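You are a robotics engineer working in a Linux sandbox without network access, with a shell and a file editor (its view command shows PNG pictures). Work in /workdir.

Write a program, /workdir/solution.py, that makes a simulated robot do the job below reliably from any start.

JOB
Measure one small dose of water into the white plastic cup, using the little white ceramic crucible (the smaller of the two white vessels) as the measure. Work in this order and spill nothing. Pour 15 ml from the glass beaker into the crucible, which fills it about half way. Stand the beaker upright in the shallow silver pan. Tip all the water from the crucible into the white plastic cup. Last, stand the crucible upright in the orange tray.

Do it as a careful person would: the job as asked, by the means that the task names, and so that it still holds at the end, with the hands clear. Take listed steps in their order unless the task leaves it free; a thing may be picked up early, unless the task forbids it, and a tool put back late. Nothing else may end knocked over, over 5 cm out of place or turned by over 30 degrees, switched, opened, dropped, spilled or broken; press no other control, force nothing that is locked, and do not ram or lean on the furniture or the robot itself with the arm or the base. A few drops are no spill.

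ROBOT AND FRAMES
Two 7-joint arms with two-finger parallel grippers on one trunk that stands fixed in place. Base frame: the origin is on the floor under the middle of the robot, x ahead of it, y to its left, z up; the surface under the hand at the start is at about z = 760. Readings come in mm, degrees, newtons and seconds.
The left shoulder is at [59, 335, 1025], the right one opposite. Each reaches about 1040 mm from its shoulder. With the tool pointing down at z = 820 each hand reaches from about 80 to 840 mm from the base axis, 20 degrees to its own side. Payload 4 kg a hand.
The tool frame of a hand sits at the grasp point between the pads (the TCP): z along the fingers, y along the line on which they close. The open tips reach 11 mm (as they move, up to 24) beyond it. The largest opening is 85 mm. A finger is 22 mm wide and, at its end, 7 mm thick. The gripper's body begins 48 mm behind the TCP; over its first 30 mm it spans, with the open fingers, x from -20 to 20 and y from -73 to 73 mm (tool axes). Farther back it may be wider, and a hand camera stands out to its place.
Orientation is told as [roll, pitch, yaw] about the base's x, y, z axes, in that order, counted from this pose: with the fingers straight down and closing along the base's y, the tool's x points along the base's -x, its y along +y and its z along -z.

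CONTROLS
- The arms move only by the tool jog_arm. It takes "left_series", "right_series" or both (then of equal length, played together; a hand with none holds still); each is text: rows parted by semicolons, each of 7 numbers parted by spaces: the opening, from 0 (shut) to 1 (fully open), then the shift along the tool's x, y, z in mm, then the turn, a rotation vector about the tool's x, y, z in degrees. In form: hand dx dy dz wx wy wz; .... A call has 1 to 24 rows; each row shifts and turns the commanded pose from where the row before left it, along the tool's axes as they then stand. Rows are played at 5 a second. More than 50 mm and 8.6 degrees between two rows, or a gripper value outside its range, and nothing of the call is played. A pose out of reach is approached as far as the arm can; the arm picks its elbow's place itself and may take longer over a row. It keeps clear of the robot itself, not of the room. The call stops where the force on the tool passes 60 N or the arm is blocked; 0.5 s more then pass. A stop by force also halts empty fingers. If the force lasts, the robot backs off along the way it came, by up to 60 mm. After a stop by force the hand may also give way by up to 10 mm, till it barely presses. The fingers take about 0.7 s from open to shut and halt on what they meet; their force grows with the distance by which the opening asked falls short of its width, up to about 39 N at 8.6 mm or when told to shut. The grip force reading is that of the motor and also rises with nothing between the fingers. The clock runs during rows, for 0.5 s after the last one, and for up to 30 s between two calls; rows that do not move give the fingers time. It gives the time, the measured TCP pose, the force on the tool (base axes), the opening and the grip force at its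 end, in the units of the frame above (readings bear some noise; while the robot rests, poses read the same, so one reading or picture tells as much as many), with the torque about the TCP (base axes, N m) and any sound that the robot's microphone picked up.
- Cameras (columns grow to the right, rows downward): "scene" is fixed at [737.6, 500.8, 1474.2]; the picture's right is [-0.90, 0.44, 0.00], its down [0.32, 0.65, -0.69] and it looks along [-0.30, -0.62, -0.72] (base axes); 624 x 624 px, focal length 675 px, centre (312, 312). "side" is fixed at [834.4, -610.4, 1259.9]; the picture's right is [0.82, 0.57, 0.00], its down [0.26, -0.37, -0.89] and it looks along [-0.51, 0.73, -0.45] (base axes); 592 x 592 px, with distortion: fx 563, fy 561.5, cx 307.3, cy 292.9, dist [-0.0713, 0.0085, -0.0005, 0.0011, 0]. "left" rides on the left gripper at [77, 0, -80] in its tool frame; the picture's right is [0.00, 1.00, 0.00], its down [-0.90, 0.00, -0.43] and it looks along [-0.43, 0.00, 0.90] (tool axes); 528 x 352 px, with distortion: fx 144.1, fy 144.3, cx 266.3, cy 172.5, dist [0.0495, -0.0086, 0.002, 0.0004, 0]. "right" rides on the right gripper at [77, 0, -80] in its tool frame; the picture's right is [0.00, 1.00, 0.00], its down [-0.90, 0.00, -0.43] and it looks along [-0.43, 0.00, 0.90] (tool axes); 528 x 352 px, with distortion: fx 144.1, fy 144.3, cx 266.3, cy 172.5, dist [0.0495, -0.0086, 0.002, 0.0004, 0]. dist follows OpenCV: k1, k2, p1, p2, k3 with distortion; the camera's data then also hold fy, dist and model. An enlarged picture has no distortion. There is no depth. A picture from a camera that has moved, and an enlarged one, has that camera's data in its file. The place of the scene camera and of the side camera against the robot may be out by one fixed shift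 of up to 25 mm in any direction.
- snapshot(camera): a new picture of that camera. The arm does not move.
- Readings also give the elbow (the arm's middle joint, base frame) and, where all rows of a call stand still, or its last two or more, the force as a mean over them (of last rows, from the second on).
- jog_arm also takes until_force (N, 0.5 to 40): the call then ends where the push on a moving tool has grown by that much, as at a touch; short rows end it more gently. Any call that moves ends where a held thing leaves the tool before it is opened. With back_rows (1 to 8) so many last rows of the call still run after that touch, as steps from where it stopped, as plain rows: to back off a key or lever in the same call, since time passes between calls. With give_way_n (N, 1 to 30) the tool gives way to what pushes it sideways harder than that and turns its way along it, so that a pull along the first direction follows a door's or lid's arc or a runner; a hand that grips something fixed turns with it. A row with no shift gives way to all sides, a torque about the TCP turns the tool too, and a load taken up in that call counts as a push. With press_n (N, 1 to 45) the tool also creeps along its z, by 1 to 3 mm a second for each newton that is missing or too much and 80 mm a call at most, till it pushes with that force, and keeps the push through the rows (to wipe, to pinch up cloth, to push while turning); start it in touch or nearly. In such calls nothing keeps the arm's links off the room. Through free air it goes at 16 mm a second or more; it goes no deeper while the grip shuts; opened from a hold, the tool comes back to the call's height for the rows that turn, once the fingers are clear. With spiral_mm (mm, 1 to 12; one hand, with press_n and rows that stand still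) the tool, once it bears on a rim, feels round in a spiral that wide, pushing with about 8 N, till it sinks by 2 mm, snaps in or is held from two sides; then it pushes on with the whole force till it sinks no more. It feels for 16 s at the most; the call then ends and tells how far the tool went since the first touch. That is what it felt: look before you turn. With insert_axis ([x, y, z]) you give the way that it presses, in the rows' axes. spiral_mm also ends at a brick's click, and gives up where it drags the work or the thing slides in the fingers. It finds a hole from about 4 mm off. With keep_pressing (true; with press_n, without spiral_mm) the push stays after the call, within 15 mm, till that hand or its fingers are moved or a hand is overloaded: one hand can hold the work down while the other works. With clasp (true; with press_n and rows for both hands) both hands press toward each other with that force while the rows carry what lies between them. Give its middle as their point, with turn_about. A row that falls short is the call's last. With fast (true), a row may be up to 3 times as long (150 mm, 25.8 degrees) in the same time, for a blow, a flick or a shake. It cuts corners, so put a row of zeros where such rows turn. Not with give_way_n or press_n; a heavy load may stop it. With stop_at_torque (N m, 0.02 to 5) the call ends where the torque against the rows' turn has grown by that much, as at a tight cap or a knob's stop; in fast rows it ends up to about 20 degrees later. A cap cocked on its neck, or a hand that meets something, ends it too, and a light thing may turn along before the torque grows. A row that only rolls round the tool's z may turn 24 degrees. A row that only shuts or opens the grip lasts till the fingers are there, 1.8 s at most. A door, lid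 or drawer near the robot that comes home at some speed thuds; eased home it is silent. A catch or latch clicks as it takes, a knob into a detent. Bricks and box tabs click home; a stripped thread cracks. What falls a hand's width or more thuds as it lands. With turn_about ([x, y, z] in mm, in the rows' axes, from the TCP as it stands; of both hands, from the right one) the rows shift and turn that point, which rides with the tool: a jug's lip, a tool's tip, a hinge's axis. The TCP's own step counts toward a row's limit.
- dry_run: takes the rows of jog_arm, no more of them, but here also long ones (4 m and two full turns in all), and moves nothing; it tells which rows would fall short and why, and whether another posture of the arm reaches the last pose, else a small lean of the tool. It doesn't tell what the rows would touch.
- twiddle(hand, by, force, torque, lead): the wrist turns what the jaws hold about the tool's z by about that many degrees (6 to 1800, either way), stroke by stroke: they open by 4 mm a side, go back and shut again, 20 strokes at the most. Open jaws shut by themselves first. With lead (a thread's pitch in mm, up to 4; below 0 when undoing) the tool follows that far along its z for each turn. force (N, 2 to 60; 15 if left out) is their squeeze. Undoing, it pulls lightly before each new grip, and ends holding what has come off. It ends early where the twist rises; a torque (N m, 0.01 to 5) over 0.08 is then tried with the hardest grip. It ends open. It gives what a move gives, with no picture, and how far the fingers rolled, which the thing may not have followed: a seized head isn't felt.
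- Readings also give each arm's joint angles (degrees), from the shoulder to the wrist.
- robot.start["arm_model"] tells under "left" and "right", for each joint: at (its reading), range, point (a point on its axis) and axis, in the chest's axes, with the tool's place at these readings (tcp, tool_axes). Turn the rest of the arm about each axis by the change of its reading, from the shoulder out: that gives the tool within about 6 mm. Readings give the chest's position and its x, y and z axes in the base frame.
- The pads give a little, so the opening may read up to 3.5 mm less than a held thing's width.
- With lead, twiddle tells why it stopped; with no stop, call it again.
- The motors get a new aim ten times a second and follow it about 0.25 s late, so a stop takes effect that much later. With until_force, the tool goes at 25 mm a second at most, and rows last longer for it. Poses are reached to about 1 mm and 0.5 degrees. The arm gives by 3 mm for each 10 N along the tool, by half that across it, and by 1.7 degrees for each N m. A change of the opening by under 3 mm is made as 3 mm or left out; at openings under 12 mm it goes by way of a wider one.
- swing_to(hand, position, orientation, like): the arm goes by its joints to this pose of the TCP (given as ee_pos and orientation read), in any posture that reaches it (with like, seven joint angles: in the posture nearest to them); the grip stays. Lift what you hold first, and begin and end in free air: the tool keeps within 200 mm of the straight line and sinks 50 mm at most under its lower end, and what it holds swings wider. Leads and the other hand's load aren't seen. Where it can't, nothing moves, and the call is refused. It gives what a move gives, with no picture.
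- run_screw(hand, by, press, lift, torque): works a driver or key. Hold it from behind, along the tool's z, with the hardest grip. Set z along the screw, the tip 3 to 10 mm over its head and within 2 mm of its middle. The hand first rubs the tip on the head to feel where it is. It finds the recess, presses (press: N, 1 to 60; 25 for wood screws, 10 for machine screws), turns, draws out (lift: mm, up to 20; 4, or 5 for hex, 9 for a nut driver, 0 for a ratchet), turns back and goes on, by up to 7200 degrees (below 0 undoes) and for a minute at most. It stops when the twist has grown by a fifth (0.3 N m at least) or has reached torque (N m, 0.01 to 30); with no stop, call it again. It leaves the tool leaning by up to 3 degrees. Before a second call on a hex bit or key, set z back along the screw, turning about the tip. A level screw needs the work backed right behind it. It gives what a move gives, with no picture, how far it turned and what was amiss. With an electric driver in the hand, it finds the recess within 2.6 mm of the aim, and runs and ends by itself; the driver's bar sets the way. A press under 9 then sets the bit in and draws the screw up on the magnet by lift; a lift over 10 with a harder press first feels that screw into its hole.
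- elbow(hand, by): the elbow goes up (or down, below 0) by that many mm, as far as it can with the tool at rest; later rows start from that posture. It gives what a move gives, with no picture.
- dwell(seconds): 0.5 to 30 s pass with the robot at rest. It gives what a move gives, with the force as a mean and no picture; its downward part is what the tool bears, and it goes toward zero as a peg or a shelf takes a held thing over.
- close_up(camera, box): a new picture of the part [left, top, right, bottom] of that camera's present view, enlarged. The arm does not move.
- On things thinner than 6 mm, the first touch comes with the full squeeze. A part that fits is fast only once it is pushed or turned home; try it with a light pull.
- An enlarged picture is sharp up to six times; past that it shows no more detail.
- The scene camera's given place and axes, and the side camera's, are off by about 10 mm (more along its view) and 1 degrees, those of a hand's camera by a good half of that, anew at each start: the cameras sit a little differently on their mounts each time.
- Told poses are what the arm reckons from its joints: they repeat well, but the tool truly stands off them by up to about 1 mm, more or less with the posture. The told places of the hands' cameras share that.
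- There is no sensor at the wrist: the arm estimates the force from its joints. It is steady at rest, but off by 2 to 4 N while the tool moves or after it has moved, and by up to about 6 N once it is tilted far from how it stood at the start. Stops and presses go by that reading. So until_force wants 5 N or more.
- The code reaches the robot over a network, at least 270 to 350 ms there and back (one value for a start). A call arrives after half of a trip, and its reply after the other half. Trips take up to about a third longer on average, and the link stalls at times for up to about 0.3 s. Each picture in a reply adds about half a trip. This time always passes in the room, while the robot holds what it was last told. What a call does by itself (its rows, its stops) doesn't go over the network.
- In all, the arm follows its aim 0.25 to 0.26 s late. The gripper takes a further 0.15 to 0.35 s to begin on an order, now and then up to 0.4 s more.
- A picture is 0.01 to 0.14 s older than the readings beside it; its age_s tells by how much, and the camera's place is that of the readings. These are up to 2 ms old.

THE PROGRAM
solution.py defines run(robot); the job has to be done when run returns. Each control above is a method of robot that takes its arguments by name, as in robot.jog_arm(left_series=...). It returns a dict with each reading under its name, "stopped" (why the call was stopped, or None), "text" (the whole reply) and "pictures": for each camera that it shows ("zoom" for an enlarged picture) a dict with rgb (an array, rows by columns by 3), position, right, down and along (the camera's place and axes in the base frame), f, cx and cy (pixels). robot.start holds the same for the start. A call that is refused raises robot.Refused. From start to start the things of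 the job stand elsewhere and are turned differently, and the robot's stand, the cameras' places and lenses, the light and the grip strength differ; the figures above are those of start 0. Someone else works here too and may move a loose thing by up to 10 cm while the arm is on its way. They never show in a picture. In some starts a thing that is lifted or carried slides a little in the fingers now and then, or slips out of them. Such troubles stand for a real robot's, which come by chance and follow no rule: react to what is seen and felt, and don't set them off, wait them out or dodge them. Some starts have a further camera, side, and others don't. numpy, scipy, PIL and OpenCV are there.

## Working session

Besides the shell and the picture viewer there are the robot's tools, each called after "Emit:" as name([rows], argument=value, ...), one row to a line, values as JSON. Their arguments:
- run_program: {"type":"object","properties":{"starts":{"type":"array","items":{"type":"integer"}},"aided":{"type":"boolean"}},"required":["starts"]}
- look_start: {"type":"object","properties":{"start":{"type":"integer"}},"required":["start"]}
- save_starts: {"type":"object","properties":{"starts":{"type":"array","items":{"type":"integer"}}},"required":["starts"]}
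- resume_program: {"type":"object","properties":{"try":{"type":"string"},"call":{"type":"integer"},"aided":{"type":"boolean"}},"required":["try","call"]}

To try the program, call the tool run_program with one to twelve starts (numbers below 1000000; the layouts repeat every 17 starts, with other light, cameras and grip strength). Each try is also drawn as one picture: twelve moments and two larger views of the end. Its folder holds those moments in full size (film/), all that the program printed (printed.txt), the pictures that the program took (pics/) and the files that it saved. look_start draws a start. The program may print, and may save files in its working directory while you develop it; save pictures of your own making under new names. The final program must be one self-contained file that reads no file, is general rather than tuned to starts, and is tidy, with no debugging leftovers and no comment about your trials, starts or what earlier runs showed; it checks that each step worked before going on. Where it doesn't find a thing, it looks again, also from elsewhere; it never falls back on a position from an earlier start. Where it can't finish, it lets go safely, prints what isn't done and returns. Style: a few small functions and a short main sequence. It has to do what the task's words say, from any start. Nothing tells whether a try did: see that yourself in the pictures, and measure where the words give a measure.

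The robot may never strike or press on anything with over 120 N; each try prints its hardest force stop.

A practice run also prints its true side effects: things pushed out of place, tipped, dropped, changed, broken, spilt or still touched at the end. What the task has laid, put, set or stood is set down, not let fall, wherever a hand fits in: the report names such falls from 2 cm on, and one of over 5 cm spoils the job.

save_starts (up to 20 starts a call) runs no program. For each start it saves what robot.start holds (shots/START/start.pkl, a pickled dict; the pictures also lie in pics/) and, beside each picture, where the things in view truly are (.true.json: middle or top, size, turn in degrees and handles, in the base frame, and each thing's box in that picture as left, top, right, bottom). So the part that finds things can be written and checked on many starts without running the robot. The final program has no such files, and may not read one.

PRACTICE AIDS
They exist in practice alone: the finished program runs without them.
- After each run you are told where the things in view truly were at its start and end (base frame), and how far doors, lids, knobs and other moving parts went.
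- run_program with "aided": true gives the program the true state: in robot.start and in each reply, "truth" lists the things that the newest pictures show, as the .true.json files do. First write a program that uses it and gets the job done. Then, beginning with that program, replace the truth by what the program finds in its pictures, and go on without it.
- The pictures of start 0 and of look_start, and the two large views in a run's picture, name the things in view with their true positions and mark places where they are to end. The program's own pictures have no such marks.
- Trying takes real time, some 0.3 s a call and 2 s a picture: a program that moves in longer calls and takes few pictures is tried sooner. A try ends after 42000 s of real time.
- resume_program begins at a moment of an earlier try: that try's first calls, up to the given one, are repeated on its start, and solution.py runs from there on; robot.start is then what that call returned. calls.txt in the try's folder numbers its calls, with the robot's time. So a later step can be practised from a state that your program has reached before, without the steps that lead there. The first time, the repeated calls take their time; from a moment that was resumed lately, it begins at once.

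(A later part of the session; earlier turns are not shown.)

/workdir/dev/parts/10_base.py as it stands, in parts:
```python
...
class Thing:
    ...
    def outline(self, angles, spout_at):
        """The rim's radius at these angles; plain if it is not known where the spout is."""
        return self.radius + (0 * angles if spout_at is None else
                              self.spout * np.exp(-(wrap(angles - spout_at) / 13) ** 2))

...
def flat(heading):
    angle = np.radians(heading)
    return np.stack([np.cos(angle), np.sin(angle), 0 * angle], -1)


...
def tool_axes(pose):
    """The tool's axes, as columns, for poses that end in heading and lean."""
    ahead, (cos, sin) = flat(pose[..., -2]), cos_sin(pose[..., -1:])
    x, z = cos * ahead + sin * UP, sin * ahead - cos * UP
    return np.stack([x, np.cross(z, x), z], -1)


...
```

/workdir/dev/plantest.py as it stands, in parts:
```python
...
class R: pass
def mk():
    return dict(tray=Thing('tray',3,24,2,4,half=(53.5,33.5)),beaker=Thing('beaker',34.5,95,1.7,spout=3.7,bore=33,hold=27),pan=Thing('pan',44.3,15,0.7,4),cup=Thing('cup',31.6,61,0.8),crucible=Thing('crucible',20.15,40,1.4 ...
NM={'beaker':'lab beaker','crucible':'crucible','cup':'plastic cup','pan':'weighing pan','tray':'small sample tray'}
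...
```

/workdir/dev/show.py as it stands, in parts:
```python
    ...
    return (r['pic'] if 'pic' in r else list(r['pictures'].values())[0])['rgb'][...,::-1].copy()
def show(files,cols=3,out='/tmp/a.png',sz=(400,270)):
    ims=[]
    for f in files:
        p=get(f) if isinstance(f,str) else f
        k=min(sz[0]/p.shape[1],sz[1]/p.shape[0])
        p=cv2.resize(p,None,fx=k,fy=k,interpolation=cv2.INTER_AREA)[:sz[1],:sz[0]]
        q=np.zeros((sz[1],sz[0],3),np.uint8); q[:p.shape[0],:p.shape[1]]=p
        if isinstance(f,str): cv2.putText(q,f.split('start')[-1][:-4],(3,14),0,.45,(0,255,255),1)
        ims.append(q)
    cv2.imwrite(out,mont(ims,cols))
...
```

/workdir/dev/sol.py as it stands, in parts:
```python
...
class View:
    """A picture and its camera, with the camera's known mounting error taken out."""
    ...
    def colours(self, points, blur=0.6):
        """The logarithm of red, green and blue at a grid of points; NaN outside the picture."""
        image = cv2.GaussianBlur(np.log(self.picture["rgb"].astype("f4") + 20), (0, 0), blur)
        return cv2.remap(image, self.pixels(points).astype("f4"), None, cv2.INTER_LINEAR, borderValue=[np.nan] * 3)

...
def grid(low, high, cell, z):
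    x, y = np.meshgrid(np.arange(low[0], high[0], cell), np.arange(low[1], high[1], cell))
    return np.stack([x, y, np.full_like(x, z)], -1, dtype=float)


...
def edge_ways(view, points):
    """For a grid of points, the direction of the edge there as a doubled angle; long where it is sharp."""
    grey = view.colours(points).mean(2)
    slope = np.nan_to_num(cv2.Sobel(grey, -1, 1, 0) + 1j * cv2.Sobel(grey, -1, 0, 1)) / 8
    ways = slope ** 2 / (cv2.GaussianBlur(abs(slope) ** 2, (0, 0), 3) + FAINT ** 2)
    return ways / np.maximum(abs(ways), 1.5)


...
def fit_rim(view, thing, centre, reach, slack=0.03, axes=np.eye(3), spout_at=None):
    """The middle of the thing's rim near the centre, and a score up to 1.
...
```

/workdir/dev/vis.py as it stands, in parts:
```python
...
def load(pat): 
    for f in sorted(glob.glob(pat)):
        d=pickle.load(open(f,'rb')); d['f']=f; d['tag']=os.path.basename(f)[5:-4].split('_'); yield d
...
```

Emit:
run_program(starts=[4,6,10,11,33,2], aided=true)

```text
start 4: the program ran to its end; ended at 266 s after 120 calls; force stops 0; side effects: none; picture: runs/011_start4/film.png
truly, at the start (base frame, mm): lab beaker middle [596.0, -82.0, 807.0], turned -175.0 degrees; crucible middle [541.0, 134.0, 780.0], turned 166.0 degrees; weighing pan middle [597.0, -211.0, 768.0], turned -148.0 degrees; plastic cup middle [482.0, 252.0, 790.0], turned -115.0 degrees; small sample tray middle [389.0, 117.0, 772.0], turned 164.0 degrees; bench cloth middle [363.0, 618.0, 901.0], its own corners [[250.0, 707.0, 901.0], [272.0, 511.0, 901.0], [469.0, 532.0, 901.0], [447.0, 728.0, 901.0]], 100% lying open
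truly, at the end (base frame, mm): lab beaker middle [599.0, -212.0, 811.0], turned 155.0 degrees; crucible middle [541.0, 134.0, 780.0], turned 166.0 degrees; weighing pan middle [597.0, -211.0, 767.0], turned -148.0 degrees; plastic cup middle [482.0, 252.0, 790.0], turned -115.0 degrees; small sample tray middle [378.0, 117.0, 772.0], turned 166.0 degrees; keyboard middle [510.0, -540.0, 773.0], turned -87.0 degrees; flat monitor middle [760.0, -600.0, 920.0], turned -93.0 degrees
truly, parts that move: focus knob turns from 0 (shut) to 270 (open) degrees: 0 at the start, 0 to 0 on the way, 0 at the end; metallurgical microscope power switch turns from 0 (shut) to 24 (open) degrees: -0 at the start, -0 to -0 on the way, -0 at the end
16.0 ml are in the crucible
Stopped: the left arm has no clear way. Not done: g (cup), g (tray)
calls 120 clock 266 real 1194

start 6: the program ran to its end; ended at 253 s after 120 calls; force stops 0; side effects: none; picture: runs/011_start6/film.png
truly, at the start (base frame, mm): lab beaker middle [391.0, 9.0, 807.0], turned 99.0 degrees; crucible middle [381.0, -86.0, 780.0], turned -133.0 degrees; weighing pan middle [657.0, -168.0, 768.0], turned -101.0 degrees; plastic cup middle [628.0, 268.0, 790.0], turned 68.0 degrees; small sample tray middle [617.0, -18.0, 772.0], turned 124.0 degrees
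truly, at the end (base frame, mm): lab beaker middle [659.0, -169.0, 811.0], turned 158.0 degrees; crucible middle [381.0, -86.0, 780.0], turned -133.0 degrees; weighing pan middle [657.0, -168.0, 767.0], turned -101.0 degrees; plastic cup middle [628.0, 268.0, 790.0], turned 68.0 degrees; small sample tray middle [617.0, -18.0, 772.0], turned 124.0 degrees; keyboard middle [510.0, -540.0, 773.0], turned -87.0 degrees; flat monitor middle [760.0, -600.0, 920.0], turned -93.0 degrees
truly, parts that move: focus knob turns from 0 (shut) to 270 (open) degrees: 0 at the start, 0 to 0 on the way, 0 at the end; metallurgical microscope power switch turns from 0 (shut) to 24 (open) degrees: -0 at the start, -0 to -0 on the way, -0 at the end
16.3 ml are in the crucible
Stopped: the left arm has no clear way. Not done: g (cup), g (tray)
calls 120 clock 252 real 566

start 10: the program ran to its end; ended at 250 s after 110 calls; force stops 0; side effects: none; picture: runs/011_start10/film.png
truly, at the start (base frame, mm): lab beaker middle [547.0, -175.0, 807.0], turned 74.0 degrees; crucible middle [425.0, -8.0, 780.0], turned -40.0 degrees; weighing pan middle [757.0, -28.0, 768.0], turned 95.0 degrees; plastic cup middle [518.0, 226.0, 790.0], turned 88.0 degrees; small sample tray middle [689.0, 139.0, 772.0], turned -154.0 degrees
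truly, at the end (base frame, mm): lab beaker middle [759.0, -30.0, 811.0], turned 119.0 degrees; crucible middle [425.0, -8.0, 780.0], turned -40.0 degrees; weighing pan middle [757.0, -28.0, 767.0], turned 95.0 degrees; plastic cup middle [518.0, 226.0, 790.0], turned 88.0 degrees; small sample tray middle [689.0, 139.0, 772.0], turned -154.0 degrees; keyboard middle [510.0, -540.0, 773.0], turned -87.0 degrees; flat monitor middle [760.0, -600.0, 920.0], turned -93.0 degrees
truly, parts that move: focus knob turns from 0 (shut) to 270 (open) degrees: 0 at the start, 0 to 0 on the way, 0 at the end; metallurgical microscope power switch turns from 0 (shut) to 24 (open) degrees: -0 at the start, -0 to -0 on the way, -0 at the end
14.8 ml are in the crucible
Stopped: the left arm has no clear way. Not done: g (cup), g (tray)
calls 110 clock 250 real 759

start 11: the program ran to its end; ended at 275 s after 129 calls; force stops 0; side effects: none; picture: runs/011_start11/film.png
truly, at the start (base frame, mm): lab beaker middle [436.0, 27.0, 807.0], turned 117.0 degrees; crucible middle [580.0, 193.0, 780.0], turned -62.0 degrees; weighing pan middle [652.0, -200.0, 768.0], turned -178.0 degrees; plastic cup middle [534.0, 300.0, 790.0], turned -2.0 degrees; small sample tray middle [692.0, 130.0, 772.0], turned 36.0 degrees; bench cloth middle [363.0, 618.0, 901.0], its own corners [[250.0, 707.0, 901.0], [272.0, 511.0, 901.0], [469.0, 532.0, 901.0], [447.0, 728.0, 901.0]], 100% lying open
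truly, at the end (base frame, mm): lab beaker middle [656.0, -203.0, 811.0], turned 157.0 degrees; crucible middle [580.0, 193.0, 780.0], turned -62.0 degrees; weighing pan middle [654.0, -201.0, 767.0], turned -178.0 degrees; plastic cup middle [534.0, 300.0, 790.0], turned -2.0 degrees; small sample tray middle [692.0, 130.0, 772.0], turned 36.0 degrees; keyboard middle [510.0, -540.0, 773.0], turned -87.0 degrees; flat monitor middle [760.0, -600.0, 920.0], turned -93.0 degrees
truly, parts that move: focus knob turns from 0 (shut) to 270 (open) degrees: 0 at the start, 0 to 0 on the way, 0 at the end; metallurgical microscope power switch turns from 0 (shut) to 24 (open) degrees: -0 at the start, -0 to -0 on the way, -0 at the end
14.4 ml are in the crucible
Stopped: the left arm has no clear way. Not done: g (cup), g (tray)
calls 129 clock 274 real 708

start 33: the program ran to its end; ended at 141 s after 84 calls; force stops 0; side effects: none; picture: runs/011_start33/film.png
truly, at the start (base frame, mm): lab beaker middle [687.0, -222.0, 807.0], turned -48.0 degrees; crucible middle [422.0, -178.0, 780.0], turned -82.0 degrees; weighing pan middle [573.0, -171.0, 768.0], turned -173.0 degrees; plastic cup middle [521.0, 110.0, 790.0], turned 137.0 degrees; small sample tray middle [737.0, -9.0, 772.0], turned 1.0 degrees; keyboard middle [510.0, -540.0, 773.0], turned -87.0 degrees
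truly, at the end (base frame, mm): lab beaker middle [687.0, -222.0, 807.0], turned -48.0 degrees; crucible middle [422.0, -178.0, 780.0], turned -82.0 degrees; weighing pan middle [573.0, -171.0, 768.0], turned -173.0 degrees; plastic cup middle [521.0, 110.0, 790.0], turned 137.0 degrees; small sample tray middle [737.0, -9.0, 772.0], turned 1.0 degrees; keyboard middle [510.0, -540.0, 773.0], turned -87.0 degrees; flat monitor middle [760.0, -600.0, 920.0], turned -93.0 degrees
Stopped: the tray is not to be seen. Not done: g (crucible), g (pan), g (cup), g (tray)
calls 84 clock 138 real 164

start 2: the program ran to its end; ended at 125 s after 76 calls; force stops 0; side effects: none; picture: runs/011_start2/film.png
truly, at the start (base frame, mm): lab beaker middle [505.0, -203.0, 807.0], turned -172.0 degrees; crucible middle [721.0, -17.0, 780.0], turned 0.0 degrees; weighing pan middle [705.0, -127.0, 768.0], turned -46.0 degrees; plastic cup middle [488.0, 58.0, 790.0], turned 89.0 degrees; small sample tray middle [533.0, 239.0, 772.0], turned 159.0 degrees
truly, at the end (base frame, mm): lab beaker middle [505.0, -203.0, 807.0], turned -172.0 degrees; crucible middle [721.0, -17.0, 780.0], turned 0.0 degrees; weighing pan middle [705.0, -127.0, 768.0], turned -46.0 degrees; plastic cup middle [488.0, 58.0, 790.0], turned 89.0 degrees; small sample tray middle [533.0, 239.0, 772.0], turned 159.0 degrees; bench cloth middle [413.0, 618.0, 901.0], its own corners [[300.0, 707.0, 901.0], [322.0, 511.0, 901.0], [519.0, 532.0, 901.0], [497.0, 728.0, 901.0]], 100% lying open; focus knob middle [460.0, 760.0, 948.0], turned to 0.0 degrees (shut 0.0, open 270.0); metallurgical microscope power switch middle [385.0, 800.0, 941.0], turned to -0.0 degrees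 (shut 0.0, open 24.0)
truly, parts that move: focus knob turns from 0 (shut) to 270 (open) degrees: 0 at the start, 0 to 0 on the way, 0 at the end; metallurgical microscope power switch turns from 0 (shut) to 24 (open) degrees: -0 at the start, -0 to -0 on the way, -0 at the end
Stopped: the crucible is not to be seen. Not done: g (crucible), g (pan), g (cup), g (tray)
calls 76 clock 122 real 152
```

```bash
cd /workdir/runs; cut -c1-170 011_start4/ev.txt | sed -n '1,200p' | grep -v "survey sight" ; echo; cut -c1-150 011_start33/ev.txt | grep -E "tray|calib" | head -20;  cut -c1-150 011_start2/ev.txt | grep -E "cruc|calib" | head -24
```

```text
31 52 survey calib left 9 [ 0.8 -3.5 -7.6 -0.3 -0.7 -0.3] [24866.4 -8980.6] [ 0.7 -0.8] [-0.5  0.1] [0.3 0.1] [ 0.1 -0.3]
52 88 survey calib right 8 [-1.4  4.9 -3.1 -0.4 -0.1 -0.1] [-236984.3   37362.7] [-1.1 -0.4] [-0.6  0. ] [0.3 0.1] [-0.8 -0.3]
54 99  plan left cost 0.66 lee 25 lean 40 (0 h-45) (0 h6) (-20 h21) (0 h-24)
54 99  plan right cost 1.07 lee 10 lean 40 (0 h45) (20 h6) (20 h111) (0 h96)
54 99  plan left cost 0.66 lee 25 lean 40 (0 h-45) (0 h6) (-20 h21) (0 h-24)
54 99  plan right cost 1.07 lee 10 lean 40 (0 h45) (20 h6) (20 h111) (0 h96)
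56 115  plan left cost 0.56 lee 25 lean 40 (0 h6) (-20 h21) (0 h-24)
60 125 take sight l beaker OK sc 0.63 [593.4 -82.1] err [-0.6  0. ] dz -1.4 head 6/5 depth 44.4(101)
62 127 take sight l beaker OK sc 0.62 [593.5 -82.6] err [-0.5 -0.4] dz -0.9 head 6/5 depth 44.7(94)
65 133 take sight l beaker OK sc 0.54 [593.5 -82.5] err [-0.5 -0.3] dz -0.5 head 6/5 depth 44.3(103)
68 138 take grip beaker sc 0.62 slide [-0.5  0.  -5.9] w 70.0 err [-1.4  0.7 -5.7] tilt 1/-0
70 140 take grip beaker sc 0.66 slide [-0.7  0.  -5.8] w 70.0 err [-0.8 -0.3 -6.4] tilt 0/-0
72 143 take grip beaker sc 0.63 slide [-0.  0. -2.] w 70.0 err [-0.4 -0.3 -1.6] tilt 0/-0
72 143  plan left cost 0.39 lee 23 lean 40 (-20 h20) (0 h-24)
77 153 measure_out sight l crucible OK sc 0.46 [540.7 133.9] err [-0.3 -0.1] dz 0.5 
78 153 measure_out grip beaker sc 0.61 slide [-0.7  0.  -0.8] w 70.0 err [-0.1  0.4 -0.4] tilt 0/0
80 157 measure_out grip beaker sc 0.52 slide [ 0.5  0.  -1.6] w 70.0 err [-0.7 -0.6 -1. ] tilt 29/29
83 163 measure_out sight l crucible OK sc 0.49 [540.8 133.4] err [-0.2 -0.6] dz 0.8 
83 163 measure_out CONTENT 0.0 30.6(-3)
84 163 measure_out grip beaker sc 0.44 slide [-0.4  0.  -1.2] w 70.0 err [-0.6 -0.2 -1. ] tilt 40/40
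86 165 measure_out sight l crucible OK sc 0.49 [540.9 133.5] err [-0.1 -0.5] dz 0.5 
86 165 measure_out/burst BURST beyond 10.4 brim 49.3 depth 44.4
89 171 measure_out sight l crucible OK sc 0.50 [541.  133.8] err [ 0.  -0.2] dz 0.4 
89 171 measure_out CONTENT 11.8 15.9(121)
90 171 measure_out grip beaker sc 0.41 slide [ 0.7  0.  -1.7] w 70.0 err [-0.4  0.6 -1.3] tilt 40/40
92 174 measure_out sight l crucible OK sc 0.46 [540.9 133.5] err [-0.1 -0.5] dz 0.6 
92 174 measure_out/burst BURST beyond 7.1 brim 51.4 depth 47.8
95 179 measure_out sight l crucible OK sc 0.47 [540.9 133.7] err [-0.1 -0.3] dz 0.3 
95 179 measure_out CONTENT 16.0 10.9(129)
97 185  plan left cost 0.20 lee 23 lean 40 (0 h-24)
100 193 stand sight l pan OK sc 0.51 [ 596.5 -210.6] err [-0.5  0.4] dz -0.4 
101 193 stand grip beaker sc 0.59 slide [-0.6  0.  -6. ] w 70.0 err [-1.7 -0.  -5.5] tilt 0/-0
104 199 stand grip beaker sc 0.63 slide [-0.4  0.  -5.9] w 70.0 err [-1.4 -0.3 -6.2] tilt 0/0
107 207 stand/touch_down touch -5.5 None
111 214 stand/find sight l beaker OK sc 0.61 [ 596.6 -210.7] err [-0.6  0.4] dz -2.2 head -24/-25 depth 49.8(101)
113 216 stand/find sight l pan OK sc 0.38 [ 596.8 -210.7] err [-0.2  0.3] dz 0.4 
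118 231  plan left cost 596419.83 lee -1192832 lean 55 (0 h-45) (0 h-115) (20 h-115) (-20 h140)
118 231  plan right cost 597320.21 lee -1194173 lean 35 (0 h45) (20 h115) (20 h-35) (-20 h-110)
120 266  plan left cost 596333.89 lee -1192661 lean 55 (0 h-114) (20 h-114) (-20 h140)

16 39 survey sight l tray no sc -1.00 [724.   4.] err [-13.  13.]  
23 48 survey sight l tray no sc -1.53 [724.   2.] err [-13.  11.]  
28 56 survey sight l tray no sc -4.25 [724.   4.] err [-13.  13.]  
32 56 survey calib left 8 [ 6.6  0.4  9.8 -0.2 -0.5  0.2] [-1927.5   972. ] [-1.  -0.3] [-0.8  0.2] [-0.4 -0.3] [-0.5 -1.1]
39 78 survey sight r tray no sc -1.00 [720.   2.] err [-17.  11.]  
46 86 survey sight r tray no sc -1.46 [718.   0.] err [-19.   9.]  
52 94 survey sight r tray no sc -4.28 [720.  -2.] err [-17.   7.]  
56 94 survey calib right 8 [-2.9 -3.1 -5.3  0.3 -0.1 -0. ] [-1092.9  1614.7] [-2201.9 -3535.4] [0.5 1.5] [-0.   0.7] [0.4 1.1]
60 111 survey/find sight l tray no sc -1.00 [-355.9 1605.7] err [-1092.9  1614.7]  
63 111 survey/find guess tray [742.  10.] [737.  -9.]
63 111 survey/find sight l tray no sc -1.00 [742.  10.] err [ 5. 19.]  
65 118 survey/find sight l tray no sc -1.00 [-355.9 1605.7] err [-1092.9  1614.7]  
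68 118 survey/find guess tray [742.  10.] [737.  -9.]
68 118 survey/find sight l tray no sc -1.00 [742.  10.] err [ 5. 19.]  
70 124 survey/find sight l tray no sc -1.00 [-355.9 1605.7] err [-1092.9  1614.7]  
73 124 survey/find guess tray [722.  10.] [737.  -9.]
73 124 survey/find sight l tray no sc -1.00 [722.  10.] err [-15.  19.]  
75 131 survey/find sight l tray no sc -1.00 [-355.9 1605.7] err [-1092.9  1614.7]  
78 131 survey/find guess tray [720.   8.] [737.  -9.]
78 131 survey/find sight l tray no sc -1.00 [720.   8.] err [-17.  17.]  
14 27 survey guess crucible [722. -46.] [721. -17.]
14 27 survey sight l crucible no sc -1.00 [722. -46.] err [  1. -29.]  
19 36 survey guess crucible [720. -44.] [721. -17.]
19 36 survey sight l crucible no sc -1.00 [720. -44.] err [ -1. -27.]  
26 43 survey sight l crucible no sc 0.12 [714. -34.] err [ -7. -17.]  
26 43 survey calib left 5 [1.3 3.4 8.1 0.1 0.2 0.2] [8215.  -493.8] [ 2992.3 -2273.3] [ 0.3 -0. ] [ 0.3 -0.4] [ -7. -17.]
34 62 survey sight r crucible no sc -1.00 [712. -32.] err [ -9. -15.]  
40 70 survey sight r crucible no sc 0.17 [710. -32.] err [-11. -15.]  
47 78 survey sight r crucible no sc 0.07 [712. -32.] err [ -9. -15.]  
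47 78 survey calib right 6 [ 0.2 -2.7  8.4  0.1 -0.6  0. ] [ 6258.  45606.7] [0.4 0.2] [-0.8 -0.1] [ 0.1 -0.3] [ -9. -15.]
51 95 survey/find sight r crucible no sc -1.00 [712. -32.] err [ -9. -15.]  
54 95 survey/find guess crucible [720. -52.] [721. -17.]
54 95 survey/find sight r crucible no sc -1.00 [720. -52.] err [ -1. -35.]  
56 102 survey/find sight r crucible no sc -1.00 [712. -32.] err [ -9. -15.]  
59 102 survey/find guess crucible [720. -52.] [721. -17.]
59 102 survey/find sight r crucible no sc -1.00 [720. -52.] err [ -1. -35.]  
61 108 survey/find sight r crucible no sc -1.00 [712. -32.] err [ -9. -15.]  
64 108 survey/find guess crucible [720. -52.] [721. -17.]
64 108 survey/find sight r crucible no sc -1.00 [720. -52.] err [ -1. -35.]  
66 115 survey/find sight r crucible no sc -1.00 [712. -32.] err [ -9. -15.]  
69 115 survey/find guess crucible [720. -52.] [721. -17.]
69 115 survey/find sight r crucible no sc -1.00 [720. -52.] err [ -1. -35.]  
72 122 survey/find sight r crucible no sc 0.07 [712. -32.] err [ -9. -15.]  
75 122 survey/find guess crucible [720. -52.] [721. -17.]
```

```bash
cd /workdir/dev; cat > data.py <<'EOF'
from plantest import *
import glob,os,warnings; warnings.simplefilter('ignore')
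from collections import defaultdict
np.set_printoptions(suppress=True,precision=1,linewidth=200)
def stateaxes(d,side):
    st=d['state']; return np.array(st[side+'_ee_pos']),Rotation.from_euler('xyz',st[side+'_orientation'],degrees=True).as_matrix()*[-1,1,-1]
def inhand(name,pats=('009_*','010_*','01[1-9]_*','0[2-9]?_*')):
    G=pickle.load(open('/workdir/dev/G.pkl','rb'))[0]
    for f in sorted(f for p in pats for f in glob.glob(f'/workdir/runs/{p}/p*_{name}.pkl')):
        d=pickle.load(open(f,'rb')); side=d['kw']['camera']; tag=os.path.basename(f).split('_')[1]
        if 'ctx' in d:
            if 'grip' not in d['ctx']: continue
            (lean,rim),err=d['ctx']['grip'],d['ctx']['err']
        else:
            if tag not in('shut','raised','lifted','carried','turned','tilt') or 'grip' not in d or (name=='crucible')!=(d['grip'][1]@d['grip'][1]<300): continue
            (lean,rim),err=d['grip'],G[os.path.dirname(f),side]
        if NM[name] not in d['truth']: continue
        t=mk()[name]; p,R=stateaxes(d,side); ax=R@tool_axes(np.array([0,lean])).T
        tc=np.array(d['truth'][NM[name]]['centre'])+ax[:,2]*(t.height/2+.3)-(2*ax[:,0] if name=='beaker' else 0)
        if np.linalg.norm(tc-p-R@rim)<9: yield dict(f=f[14:-4],v=View(d['pic'],err),t=t,tc=tc,guess=p+R@rim,ax=ax,lean=lean,d=d)
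EOF
cat > prof4.py <<'EOF'
from data import *
import matplotlib; matplotlib.use('Agg'); import matplotlib.pyplot as plt
D=list(inhand('beaker')); fig,axs=plt.subplots(2,5,figsize=(16,6))
for x in D:
    v,t,ax=x['v'],x['t'],x['ax']; c,sc=fit_rim(v,t,x['guess'],12,.12,ax,0)
    ang,off=np.mgrid[0:360:.5,-6:6:.2]; pts=x['tc']+(t.outline(ang,0)+off)[...,None]*(flat(ang)@ax.T)
    bad=abs((ax.T@(c-x['tc']))[2])>2.5; k=x['lean']//10
    if bad: print(x['f'],x['lean'],ax.T@(c-x['tc']))
    axs[0,k].plot(off[0],edge_ways(v,pts).real.mean(0),'r' if bad else 'k',lw=.5); axs[1,k].plot(off[0],np.nanmedian(v.colours(pts).mean(2),0),'r' if bad else 'k',lw=.5)
for a in axs.ravel(): a.grid()
plt.tight_layout(); plt.savefig('/tmp/a.png')
EOF
python3 prof4.py
```

```text
Traceback (most recent call last):
  File "/workdir/dev/prof4.py", line 2, in <module>
    import matplotlib; matplotlib.use('Agg'); import matplotlib.pyplot as plt
    ^^^^^^^^^^^^^^^^^
ModuleNotFoundError: No module named 'matplotlib'
```

```bash
cd /workdir && ls dev dev/parts && wc -l dev/parts/*.py && cat dev/parts/10_base.py dev/parts/20_arm.py
```

```text
dev:
E.pkl
G.pkl
__pycache__
bench.py
build.sh
cal1.py
coarse.py
coarse2.py
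collect.py
d2.py
data.py
diag.py
geo.py
harness.py
ik.py
inh.py
inh2.py
lvl.py
lvl2.py
ov.py
ov2.py
ov3.py
parts
plandiag.py
plandiag2.py
plantest.py
pourx.py
prof.py
prof2.py
prof3.py
prof4.py
pt2.py
room.py
show.py
sol.py
spout.py
sub.py
tray.py
tri.py
vis.py
vis2.py
vis3.py
vis4.py
vis5.py
vis6.py
x.py

dev/parts:
10_base.py
20_arm.py
30_vision.py
40_plan.py
50_look.py
60_job.py
  169 dev/parts/10_base.py
  169 dev/parts/20_arm.py
  152 dev/parts/30_vision.py
  148 dev/parts/40_plan.py
  126 dev/parts/50_look.py
  218 dev/parts/60_job.py
  982 total
"""Measure 15 ml of water into the plastic cup, with the crucible as the measure.

Units are mm, ml and degrees. A pose is [x, y, z, heading, lean]: the hand's camera is on the
side of the compass heading, and the fingers lean that way from straight down. A vessel is held
with its pouring side toward the camera, so lessening the lean tips it.
"""
from contextlib import suppress
from dataclasses import dataclass, field
from itertools import product
from typing import Callable

import cv2
import numpy as np
from scipy.optimize import least_squares
from scipy.signal import fftconvolve
from scipy.spatial.transform import Rotation

DOSE = 15.0
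CRUCIBLE_VOLUME = 26.3
TABLE = 760.0
UP = np.array([0.0, 0.0, 1.0])
ALOFT = 910.0           # height at which the fingers, and what they hold, pass over everything
REST = np.array([330, 420, 1000, 0, 0])     # of the left hand; the right hand's poses are mirrored
REST_JOINTS = [-25, 0, -5, 115, 0, 64, 19]
READY = np.array([400, 150, ALOFT, -45, 5])
WORK_AREA = (300, -370), (870, 380)
TOUR = np.array([[450, 140, ALOFT, 0, 20], [390, 140, ALOFT, -85, 15], [380, 140, 950, -165, 0]])
ANGLES = np.arange(0, 360, 3.0)
AROUND = np.stack([np.cos(np.radians(ANGLES)), np.sin(np.radians(ANGLES)), 0 * ANGLES], 1)
FAINT = 0.012           # change of log brightness, per cell of a grid, that begins to count as an edge
SURE = 0.3              # the score from which a rim counts as found
FAR = 3000.0
KEEP_OUT = np.array([   # boxes as two corners, with room for where the robot stands
    [[-FAR, -FAR, 0], [FAR, FAR, TABLE - 8]],       # desk
    [[860, -FAR, 0], [FAR, FAR, FAR]],              # wall
    [[485, -540, 1280], [FAR, 170, FAR]],           # wall cabinet
    [[730, -FAR, 0], [FAR, -365, 1095]],            # monitor
    [[430, -FAR, 0], [FAR, -315, 790]],             # keyboard
    [[250, 690, 0], [FAR, FAR, 1250]],              # instruments on the bench
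    [[-FAR, -FAR, 0], [160, FAR, 880]],             # the robot's beam
    [[-60, -50, 0], [50, 50, FAR]]])                # the robot's mast


class Trouble(Exception):
    """A step did not work."""


class Moved(Trouble):
    """The thing that the arm was heading for is not where it was last seen."""


class Slipped(Trouble):
    """The vessel does not sit well in the hand."""


@dataclass(eq=False)
class Thing:
    """An open vessel: its shape, and what was last seen of it."""
    name: str
    radius: float = 0.0         # of the rim's middle line, or of the tray's corners
    height: float = 0.0
    wall: float = 0.0           # width of the rim
    floor: float = 0.0          # height of the surface inside
    spout: float = 0.0          # how far it juts out
    half: tuple = (0.0, 0.0)    # half lengths of the straight sides
    bore: float = 0.0           # inner radius at the rim
    taper: float = 0.0          # how much that shrinks with each mm of depth
    hold: float = 0.0           # how far below the rim the fingers take it
    xy: np.ndarray = None
    foot: float = 0.0           # height of what it stands on
    heading: float = 0.0        # of the spout or of the long side
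    spout_votes: np.ndarray = 0
    depths: list = field(default_factory=list)      # readings of how far its water lies below the rim

    @property
    def top(self):
        return np.r_[self.xy, TABLE + self.foot + self.height]

    @property
    def gape(self):
        """How far the fingers open to take it or to let it go."""
        return min(85, 2 * self.radius + 17)

    @property
    def depth(self):
        """How far its water lies below the rim; half full until that has been seen."""
        return np.median(self.depths or self.height / 2)

    @property
    def brim(self):
        """The tilt at which the water reaches the lip."""
        return np.degrees(np.arctan2(self.depth, self.radius + self.spout))

    def room(self, depth):
        """The volume from the rim down to this depth."""
        narrow = self.bore - self.taper * depth
        return np.pi * depth * (self.bore ** 2 + self.bore * narrow + narrow ** 2) / 3000

    def outline(self, angles, spout_at):
        """The rim's radius at these angles; plain if it is not known where the spout is."""
        return self.radius + (0 * angles if spout_at is None else
                              self.spout * np.exp(-(wrap(angles - spout_at) / 13) ** 2))

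    def outside(self, points):
        """How far outside the rim the points lie, seen from above."""
        offset = points - self.top
        x, y = (abs(offset @ flat(self.heading + turn)) - half for turn, half in zip((0, 90), self.half))
        return np.hypot(np.maximum(x, 0), np.maximum(y, 0)) + np.minimum(np.maximum(x, y), 0) - self.radius

    def distance(self, points):
        """From the points to the wall."""
        return np.hypot(np.maximum(abs(self.outside(points)) - self.wall / 2, 0),
                        np.maximum(points[..., 2] - self.top[2], 0))


@dataclass
class Grip:
    """How a vessel sits in the hand."""
    thing: Thing
    lean: float                 # the hand's lean at which the vessel is upright
    rim: np.ndarray             # the middle of its rim, in tool axes

    @property
    def up(self):
        """The vessel's axis, in tool axes."""
        return tool_axes(np.array([0, self.lean]))[2]

    def pose(self, rim, heading, tilt=0.0):
        """The pose that puts the middle of the rim at this point."""
        turn = np.array([heading, self.lean - tilt])
        return np.r_[rim - tool_axes(turn) @ self.rim, turn]

    def above(self, xy, height, heading):
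        """The pose that holds the vessel upright with its foot this high over the table."""
        return self.pose(np.r_[xy, TABLE + height + self.thing.height], heading)


def flat(heading):
    angle = np.radians(heading)
    return np.stack([np.cos(angle), np.sin(angle), 0 * angle], -1)


def bearing(vector):
    return np.degrees(np.arctan2(vector[1], vector[0]))


def wrap(angle):
    return (angle + 180) % 360 - 180


def cos_sin(angle):
    return np.cos(np.radians(angle)), np.sin(np.radians(angle))


def tool_axes(pose):
    """The tool's axes, as columns, for poses that end in heading and lean."""
    ahead, (cos, sin) = flat(pose[..., -2]), cos_sin(pose[..., -1:])
    x, z = cos * ahead + sin * UP, sin * ahead - cos * UP
    return np.stack([x, np.cross(z, x), z], -1)


def backed_off(pose, distance):
    return pose - np.r_[tool_axes(pose)[:, 2] * distance, 0, 0]


def at_height(pose, z):
    return np.r_[pose[:2], z, pose[3:]]


class Arm:
    """One arm: its readings, its moves, and a model to rehearse them on."""

    def __init__(self, robot, side, things):
        self.robot, self.side, self.things, self.reading = robot, side, things, robot.start
        self.model = {key: np.array(value) for key, value in robot.start["arm_model"][side].items()}
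        self.chest = np.array(robot.start["chest position"])
        self.mirror = np.array([1, 1, 1, 1, 1] if side == "left" else [1, -1, 1, -1, 1])
        self.heading = -180.0 * self.mirror[3]
        self.opening, self.grip = 1.0, None
        self.lens = robot.start["pictures"][side]
        self.mount = self.axes.T @ (self.lens["position"] - self.position)
        self.mount_axes = self.axes.T @ np.stack([self.lens[k] for k in ("right", "down", "along")], 1)
        self.mount_error = np.zeros(6)
        bench = [[170, bench_edge(View(robot.start["pictures"]["left"])), 0], [FAR, FAR, 905]]
        other_arm = np.sort([[-FAR, -200, 0], [340, -FAR, FAR]] * self.mirror[:3], 0)
        self.keep_out = np.array([*KEEP_OUT, bench, other_arm])

    def read(self, name):
        return np.array(self.reading[f"{self.side}_{name}"])

    @property
    def position(self):
        return self.read("ee_pos")

    @property
    def axes(self):
        turn = Rotation.from_euler("xyz", self.read("orientation"), degrees=True)
        return turn.as_matrix() * [-1, 1, -1]

    @property
    def pose(self):
        x, y, z = self.axes.T
        heading = self.heading + wrap(bearing(y) + 90 - self.heading)
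        return np.r_[self.position, heading, np.degrees(np.arctan2(x[2], -z[2]))]

    def play(self, poses, **options):
        """One row for each pose, in one call. Tells whether the last pose was reached."""
        position, axes, rows = self.position, self.axes, []
        for pose in poses:
            turn = Rotation.from_matrix(axes.T @ tool_axes(pose)).as_rotvec(degrees=True)
            rows.append(" ".join(f"{v:.3f}" for v in [self.opening, *(pose[:3] - position) @ axes, *turn]))
            position, axes = pose[:3], tool_axes(pose)
        self.reading = self.robot.jog_arm(**{f"{self.side}_series": ";".join(rows)}, **options)
        self.heading = min((pose[3] for pose in poses), key=lambda h: abs(wrap(h - self.pose[3])))
        return not self.reading["stopped"] and np.abs(self.pose - poses[-1]).max() < 4

    def glide(self, *poses, mm=None, degrees=None, **options):
        """Passes through the poses, easing in and out, at most so far in a row."""
        mm, degrees = mm or (22 if self.grip else 40), degrees or (6 if self.grip else 8)
        path = np.array([self.pose, *poses])
        steps = np.diff(path, axis=0)
        rows = np.maximum(np.linalg.norm(steps[:, :3], axis=1) / mm, np.linalg.norm(steps[:, 3:], axis=1) / degrees)
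        marks = np.r_[0, np.cumsum(rows + 1e-6)]
        calls = int(marks[-1] // 14.5) + 1
        ease = np.linspace(0, 1, int(1.5 * marks[-1] / calls) + 3)[1:]
        for call in range(calls):
            times = (call + ease ** 2 * (3 - 2 * ease)) * marks[-1] / calls
            if not self.play(np.stack([np.interp(times, marks, column) for column in path.T], 1), **options):
                return False
        return True

    def go(self, *poses, **options):
        """Goes to each pose in turn."""
        for pose in poses:
            if not (self.glide(pose, **options) or self.glide(pose, **options)):
                raise Trouble(f"the {self.side} arm did not get to {np.round(pose)}")

    def set_fingers(self, width):
        self.opening = min(1.0, width / 85)
        self.reading = self.robot.jog_arm(**{f"{self.side}_series": f"{self.opening:.3f} 0 0 0 0 0 0;" * 3
                                             + f"{self.opening:.3f} 0 0 0 0 0 0"})

    def swing(self, *postures):
        """Goes through these joint angles while the hand stays."""
        position, orientation = self.position.tolist(), self.read("orientation").tolist()
        for joints in postures:
            self.reading = self.robot.swing_to(hand=self.side, position=position, orientation=orientation,
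                                               like=np.ravel(joints).tolist())

    def snapshot(self):
        return View(self.robot.snapshot(camera=self.side)["pictures"][self.side], self.mount_error)

    def close_up(self, centre, radius):
        """An enlarged view of what lies within the radius of the centre; None if that is out of sight."""
        axes = self.axes @ self.mount_axes
        lens = dict(self.lens, position=self.position + self.axes @ self.mount,
                    right=axes[:, 0], down=axes[:, 1], along=axes[:, 2])
        pixels = View(lens, self.mount_error).pixels(centre + radius * AROUND)
        size = np.array(lens["rgb"].shape[1::-1])
        low, high = np.clip([pixels.min(0), pixels.max(0)], 0, size).astype(int)
        if np.any(high - low < 0.6 * np.ptp(pixels, axis=0)) or np.any(high - low < 12):
            return None
        reply = self.robot.close_up(camera=self.side, box=[*low.tolist(), *high.tolist()])
        return View(reply["pictures"]["zoom"], self.mount_error)

    def chain(self, joints):
        """For rows of joint angles: TCP, tool axes, and a point on and direction of each joint."""
        turn, shift, points, axes = np.eye(3)[None], self.chest[None], [], []
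        for point, axis, angle in zip(self.model["point"], self.model["axis"], (joints - self.model["at"]).T):
            cos, sin = cos_sin(angle[:, None, None])
            spin = cos * np.eye(3) + sin * np.cross(np.eye(3), axis) + (1 - cos) * np.outer(axis, axis)
            joint = turn @ point + shift
            turn = turn @ spin
            shift = joint - turn @ point
            points.append(turn @ point + shift)
            axes.append(turn @ axis)
        return (turn @ self.model["tcp"] + shift, turn @ self.model["tool_axes"].T,
                np.stack(points, 1), np.stack(axes, 1))

    def follow(self, joints, poses, swivel=0.0):
        """The least change of the joints toward the poses that also swivels the elbow by so much."""
        tcp, tool, points, axes = self.chain(joints)
        jacobian = np.concatenate([np.cross(axes, tcp[:, None] - points) / 300, axes], 2)
        turn = np.cross(tool, tool_axes(poses), axis=1).sum(2) / 2
        miss = np.c_[(poses[:, :3] - tcp) / 300, turn]
        across = jacobian.transpose(0, 2, 1)
        inverse = np.linalg.solve(across @ jacobian + 1e-4 * np.eye(6), across)
        change = np.degrees(np.einsum("nkj,nk->nj", inverse, miss))
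        if np.any(swivel):
            idle = np.linalg.svd(across)[2][:, -1]
            line = points[:, 5] - points[:, 1]
            rate = np.einsum("nj,njk,nk->n", idle[:, :3], axes[:, :3], line) / np.linalg.norm(line, axis=1)
            change += idle * (swivel * rate / (rate ** 2 + 0.01))[:, None]
        return joints + np.clip(change, -30, 30)

    def swivelled(self, joints, poses, angles):
        """The postures on the way as the elbow swivels round the line from shoulder to wrist."""
        for _ in range(int(np.abs(angles).max() // 10)):
            step = np.clip(angles, -10, 10)
            joints, angles = self.follow(self.follow(joints, poses, step), poses), angles - step
            yield joints

    def leeway(self, joints, poses, things, width, load):
        """Roughly in mm, how far each posture is from a collision, a joint's limit or falling short."""
        tcp, tool, points, _ = self.chain(joints)
        hand = np.array([[x, y * side, z, radius] for side in (-1, 1) for x, y, z, radius in (
            (0, width / 2 + 3, 8, 9), (0, width / 2 + 7, -15, 13), (0, width / 4 + 28, -55, 24), (68, 22, -165, 30))]
            + [[0, 0, z, 45] for z in (-100, -165, -235)] + [[-48, 0, -110, 28], [*self.mount - [0, 0, 10], 26]])
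        hand_points = tcp[:, None] + hand[:, :3] @ tool.transpose(0, 2, 1)
        share = np.array([0, 0.25, 0.5, 0.75, 1])[:, None]
        links = np.concatenate([points[:, 3:4] * (1 - share) + points[:, 5:6] * share,
                                points[:, 3:4] * 0.7 + points[:, 1:2] * 0.3], 1)
        body, radii = np.concatenate([hand_points, links], 1), np.r_[hand[:, 3], [52] * 6]
        gaps = [np.linalg.norm(np.maximum(low - body, 0) + np.maximum(body - high, 0), axis=2) - radii
                for low, high in self.keep_out]
        gaps += [thing.distance(hand_points) - hand[:, 3] for thing in things]
        if load:
            spots, radius, obstacles = load
            gaps += [thing.distance(tcp[:, None] + spots @ tool.transpose(0, 2, 1)) - radius for thing in obstacles]
        low, high = self.model["range"].T
        gaps += [1.5 * (np.minimum(joints - low, high - joints) - 3), 0.7 * (joints[:, 3:4] - 18)]
        return np.concatenate(gaps, 1).min(1) - 5 * np.maximum(np.linalg.norm(poses[:, :3] - tcp, axis=1) - 4, 0)

    def rehearse(self, joints, swivels, paths, things, width=85, load=None):
        """Simulates paths, each after a swivel of the elbow: end joints, least leeway, joint travel."""
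        least, travel = np.full(len(paths), np.inf), np.abs(swivels) * 2
        for joints in self.swivelled(joints, paths[:, 0], swivels):
            pass
        for begin, end in zip(paths.transpose(1, 0, 2), paths.transpose(1, 0, 2)[1:]):
            count = int(np.max(np.abs(end - begin) / [45, 45, 25, 18, 10])) + 1
            for share in np.arange(1, count + 1) / count:
                poses = begin + (end - begin) * share
                before, joints = joints, self.follow(self.follow(joints, poses), poses)
                travel = travel + np.abs(joints - before).max(1)
                least = np.minimum(least, self.leeway(joints, poses, things, width, load))
        return joints, least, travel
```

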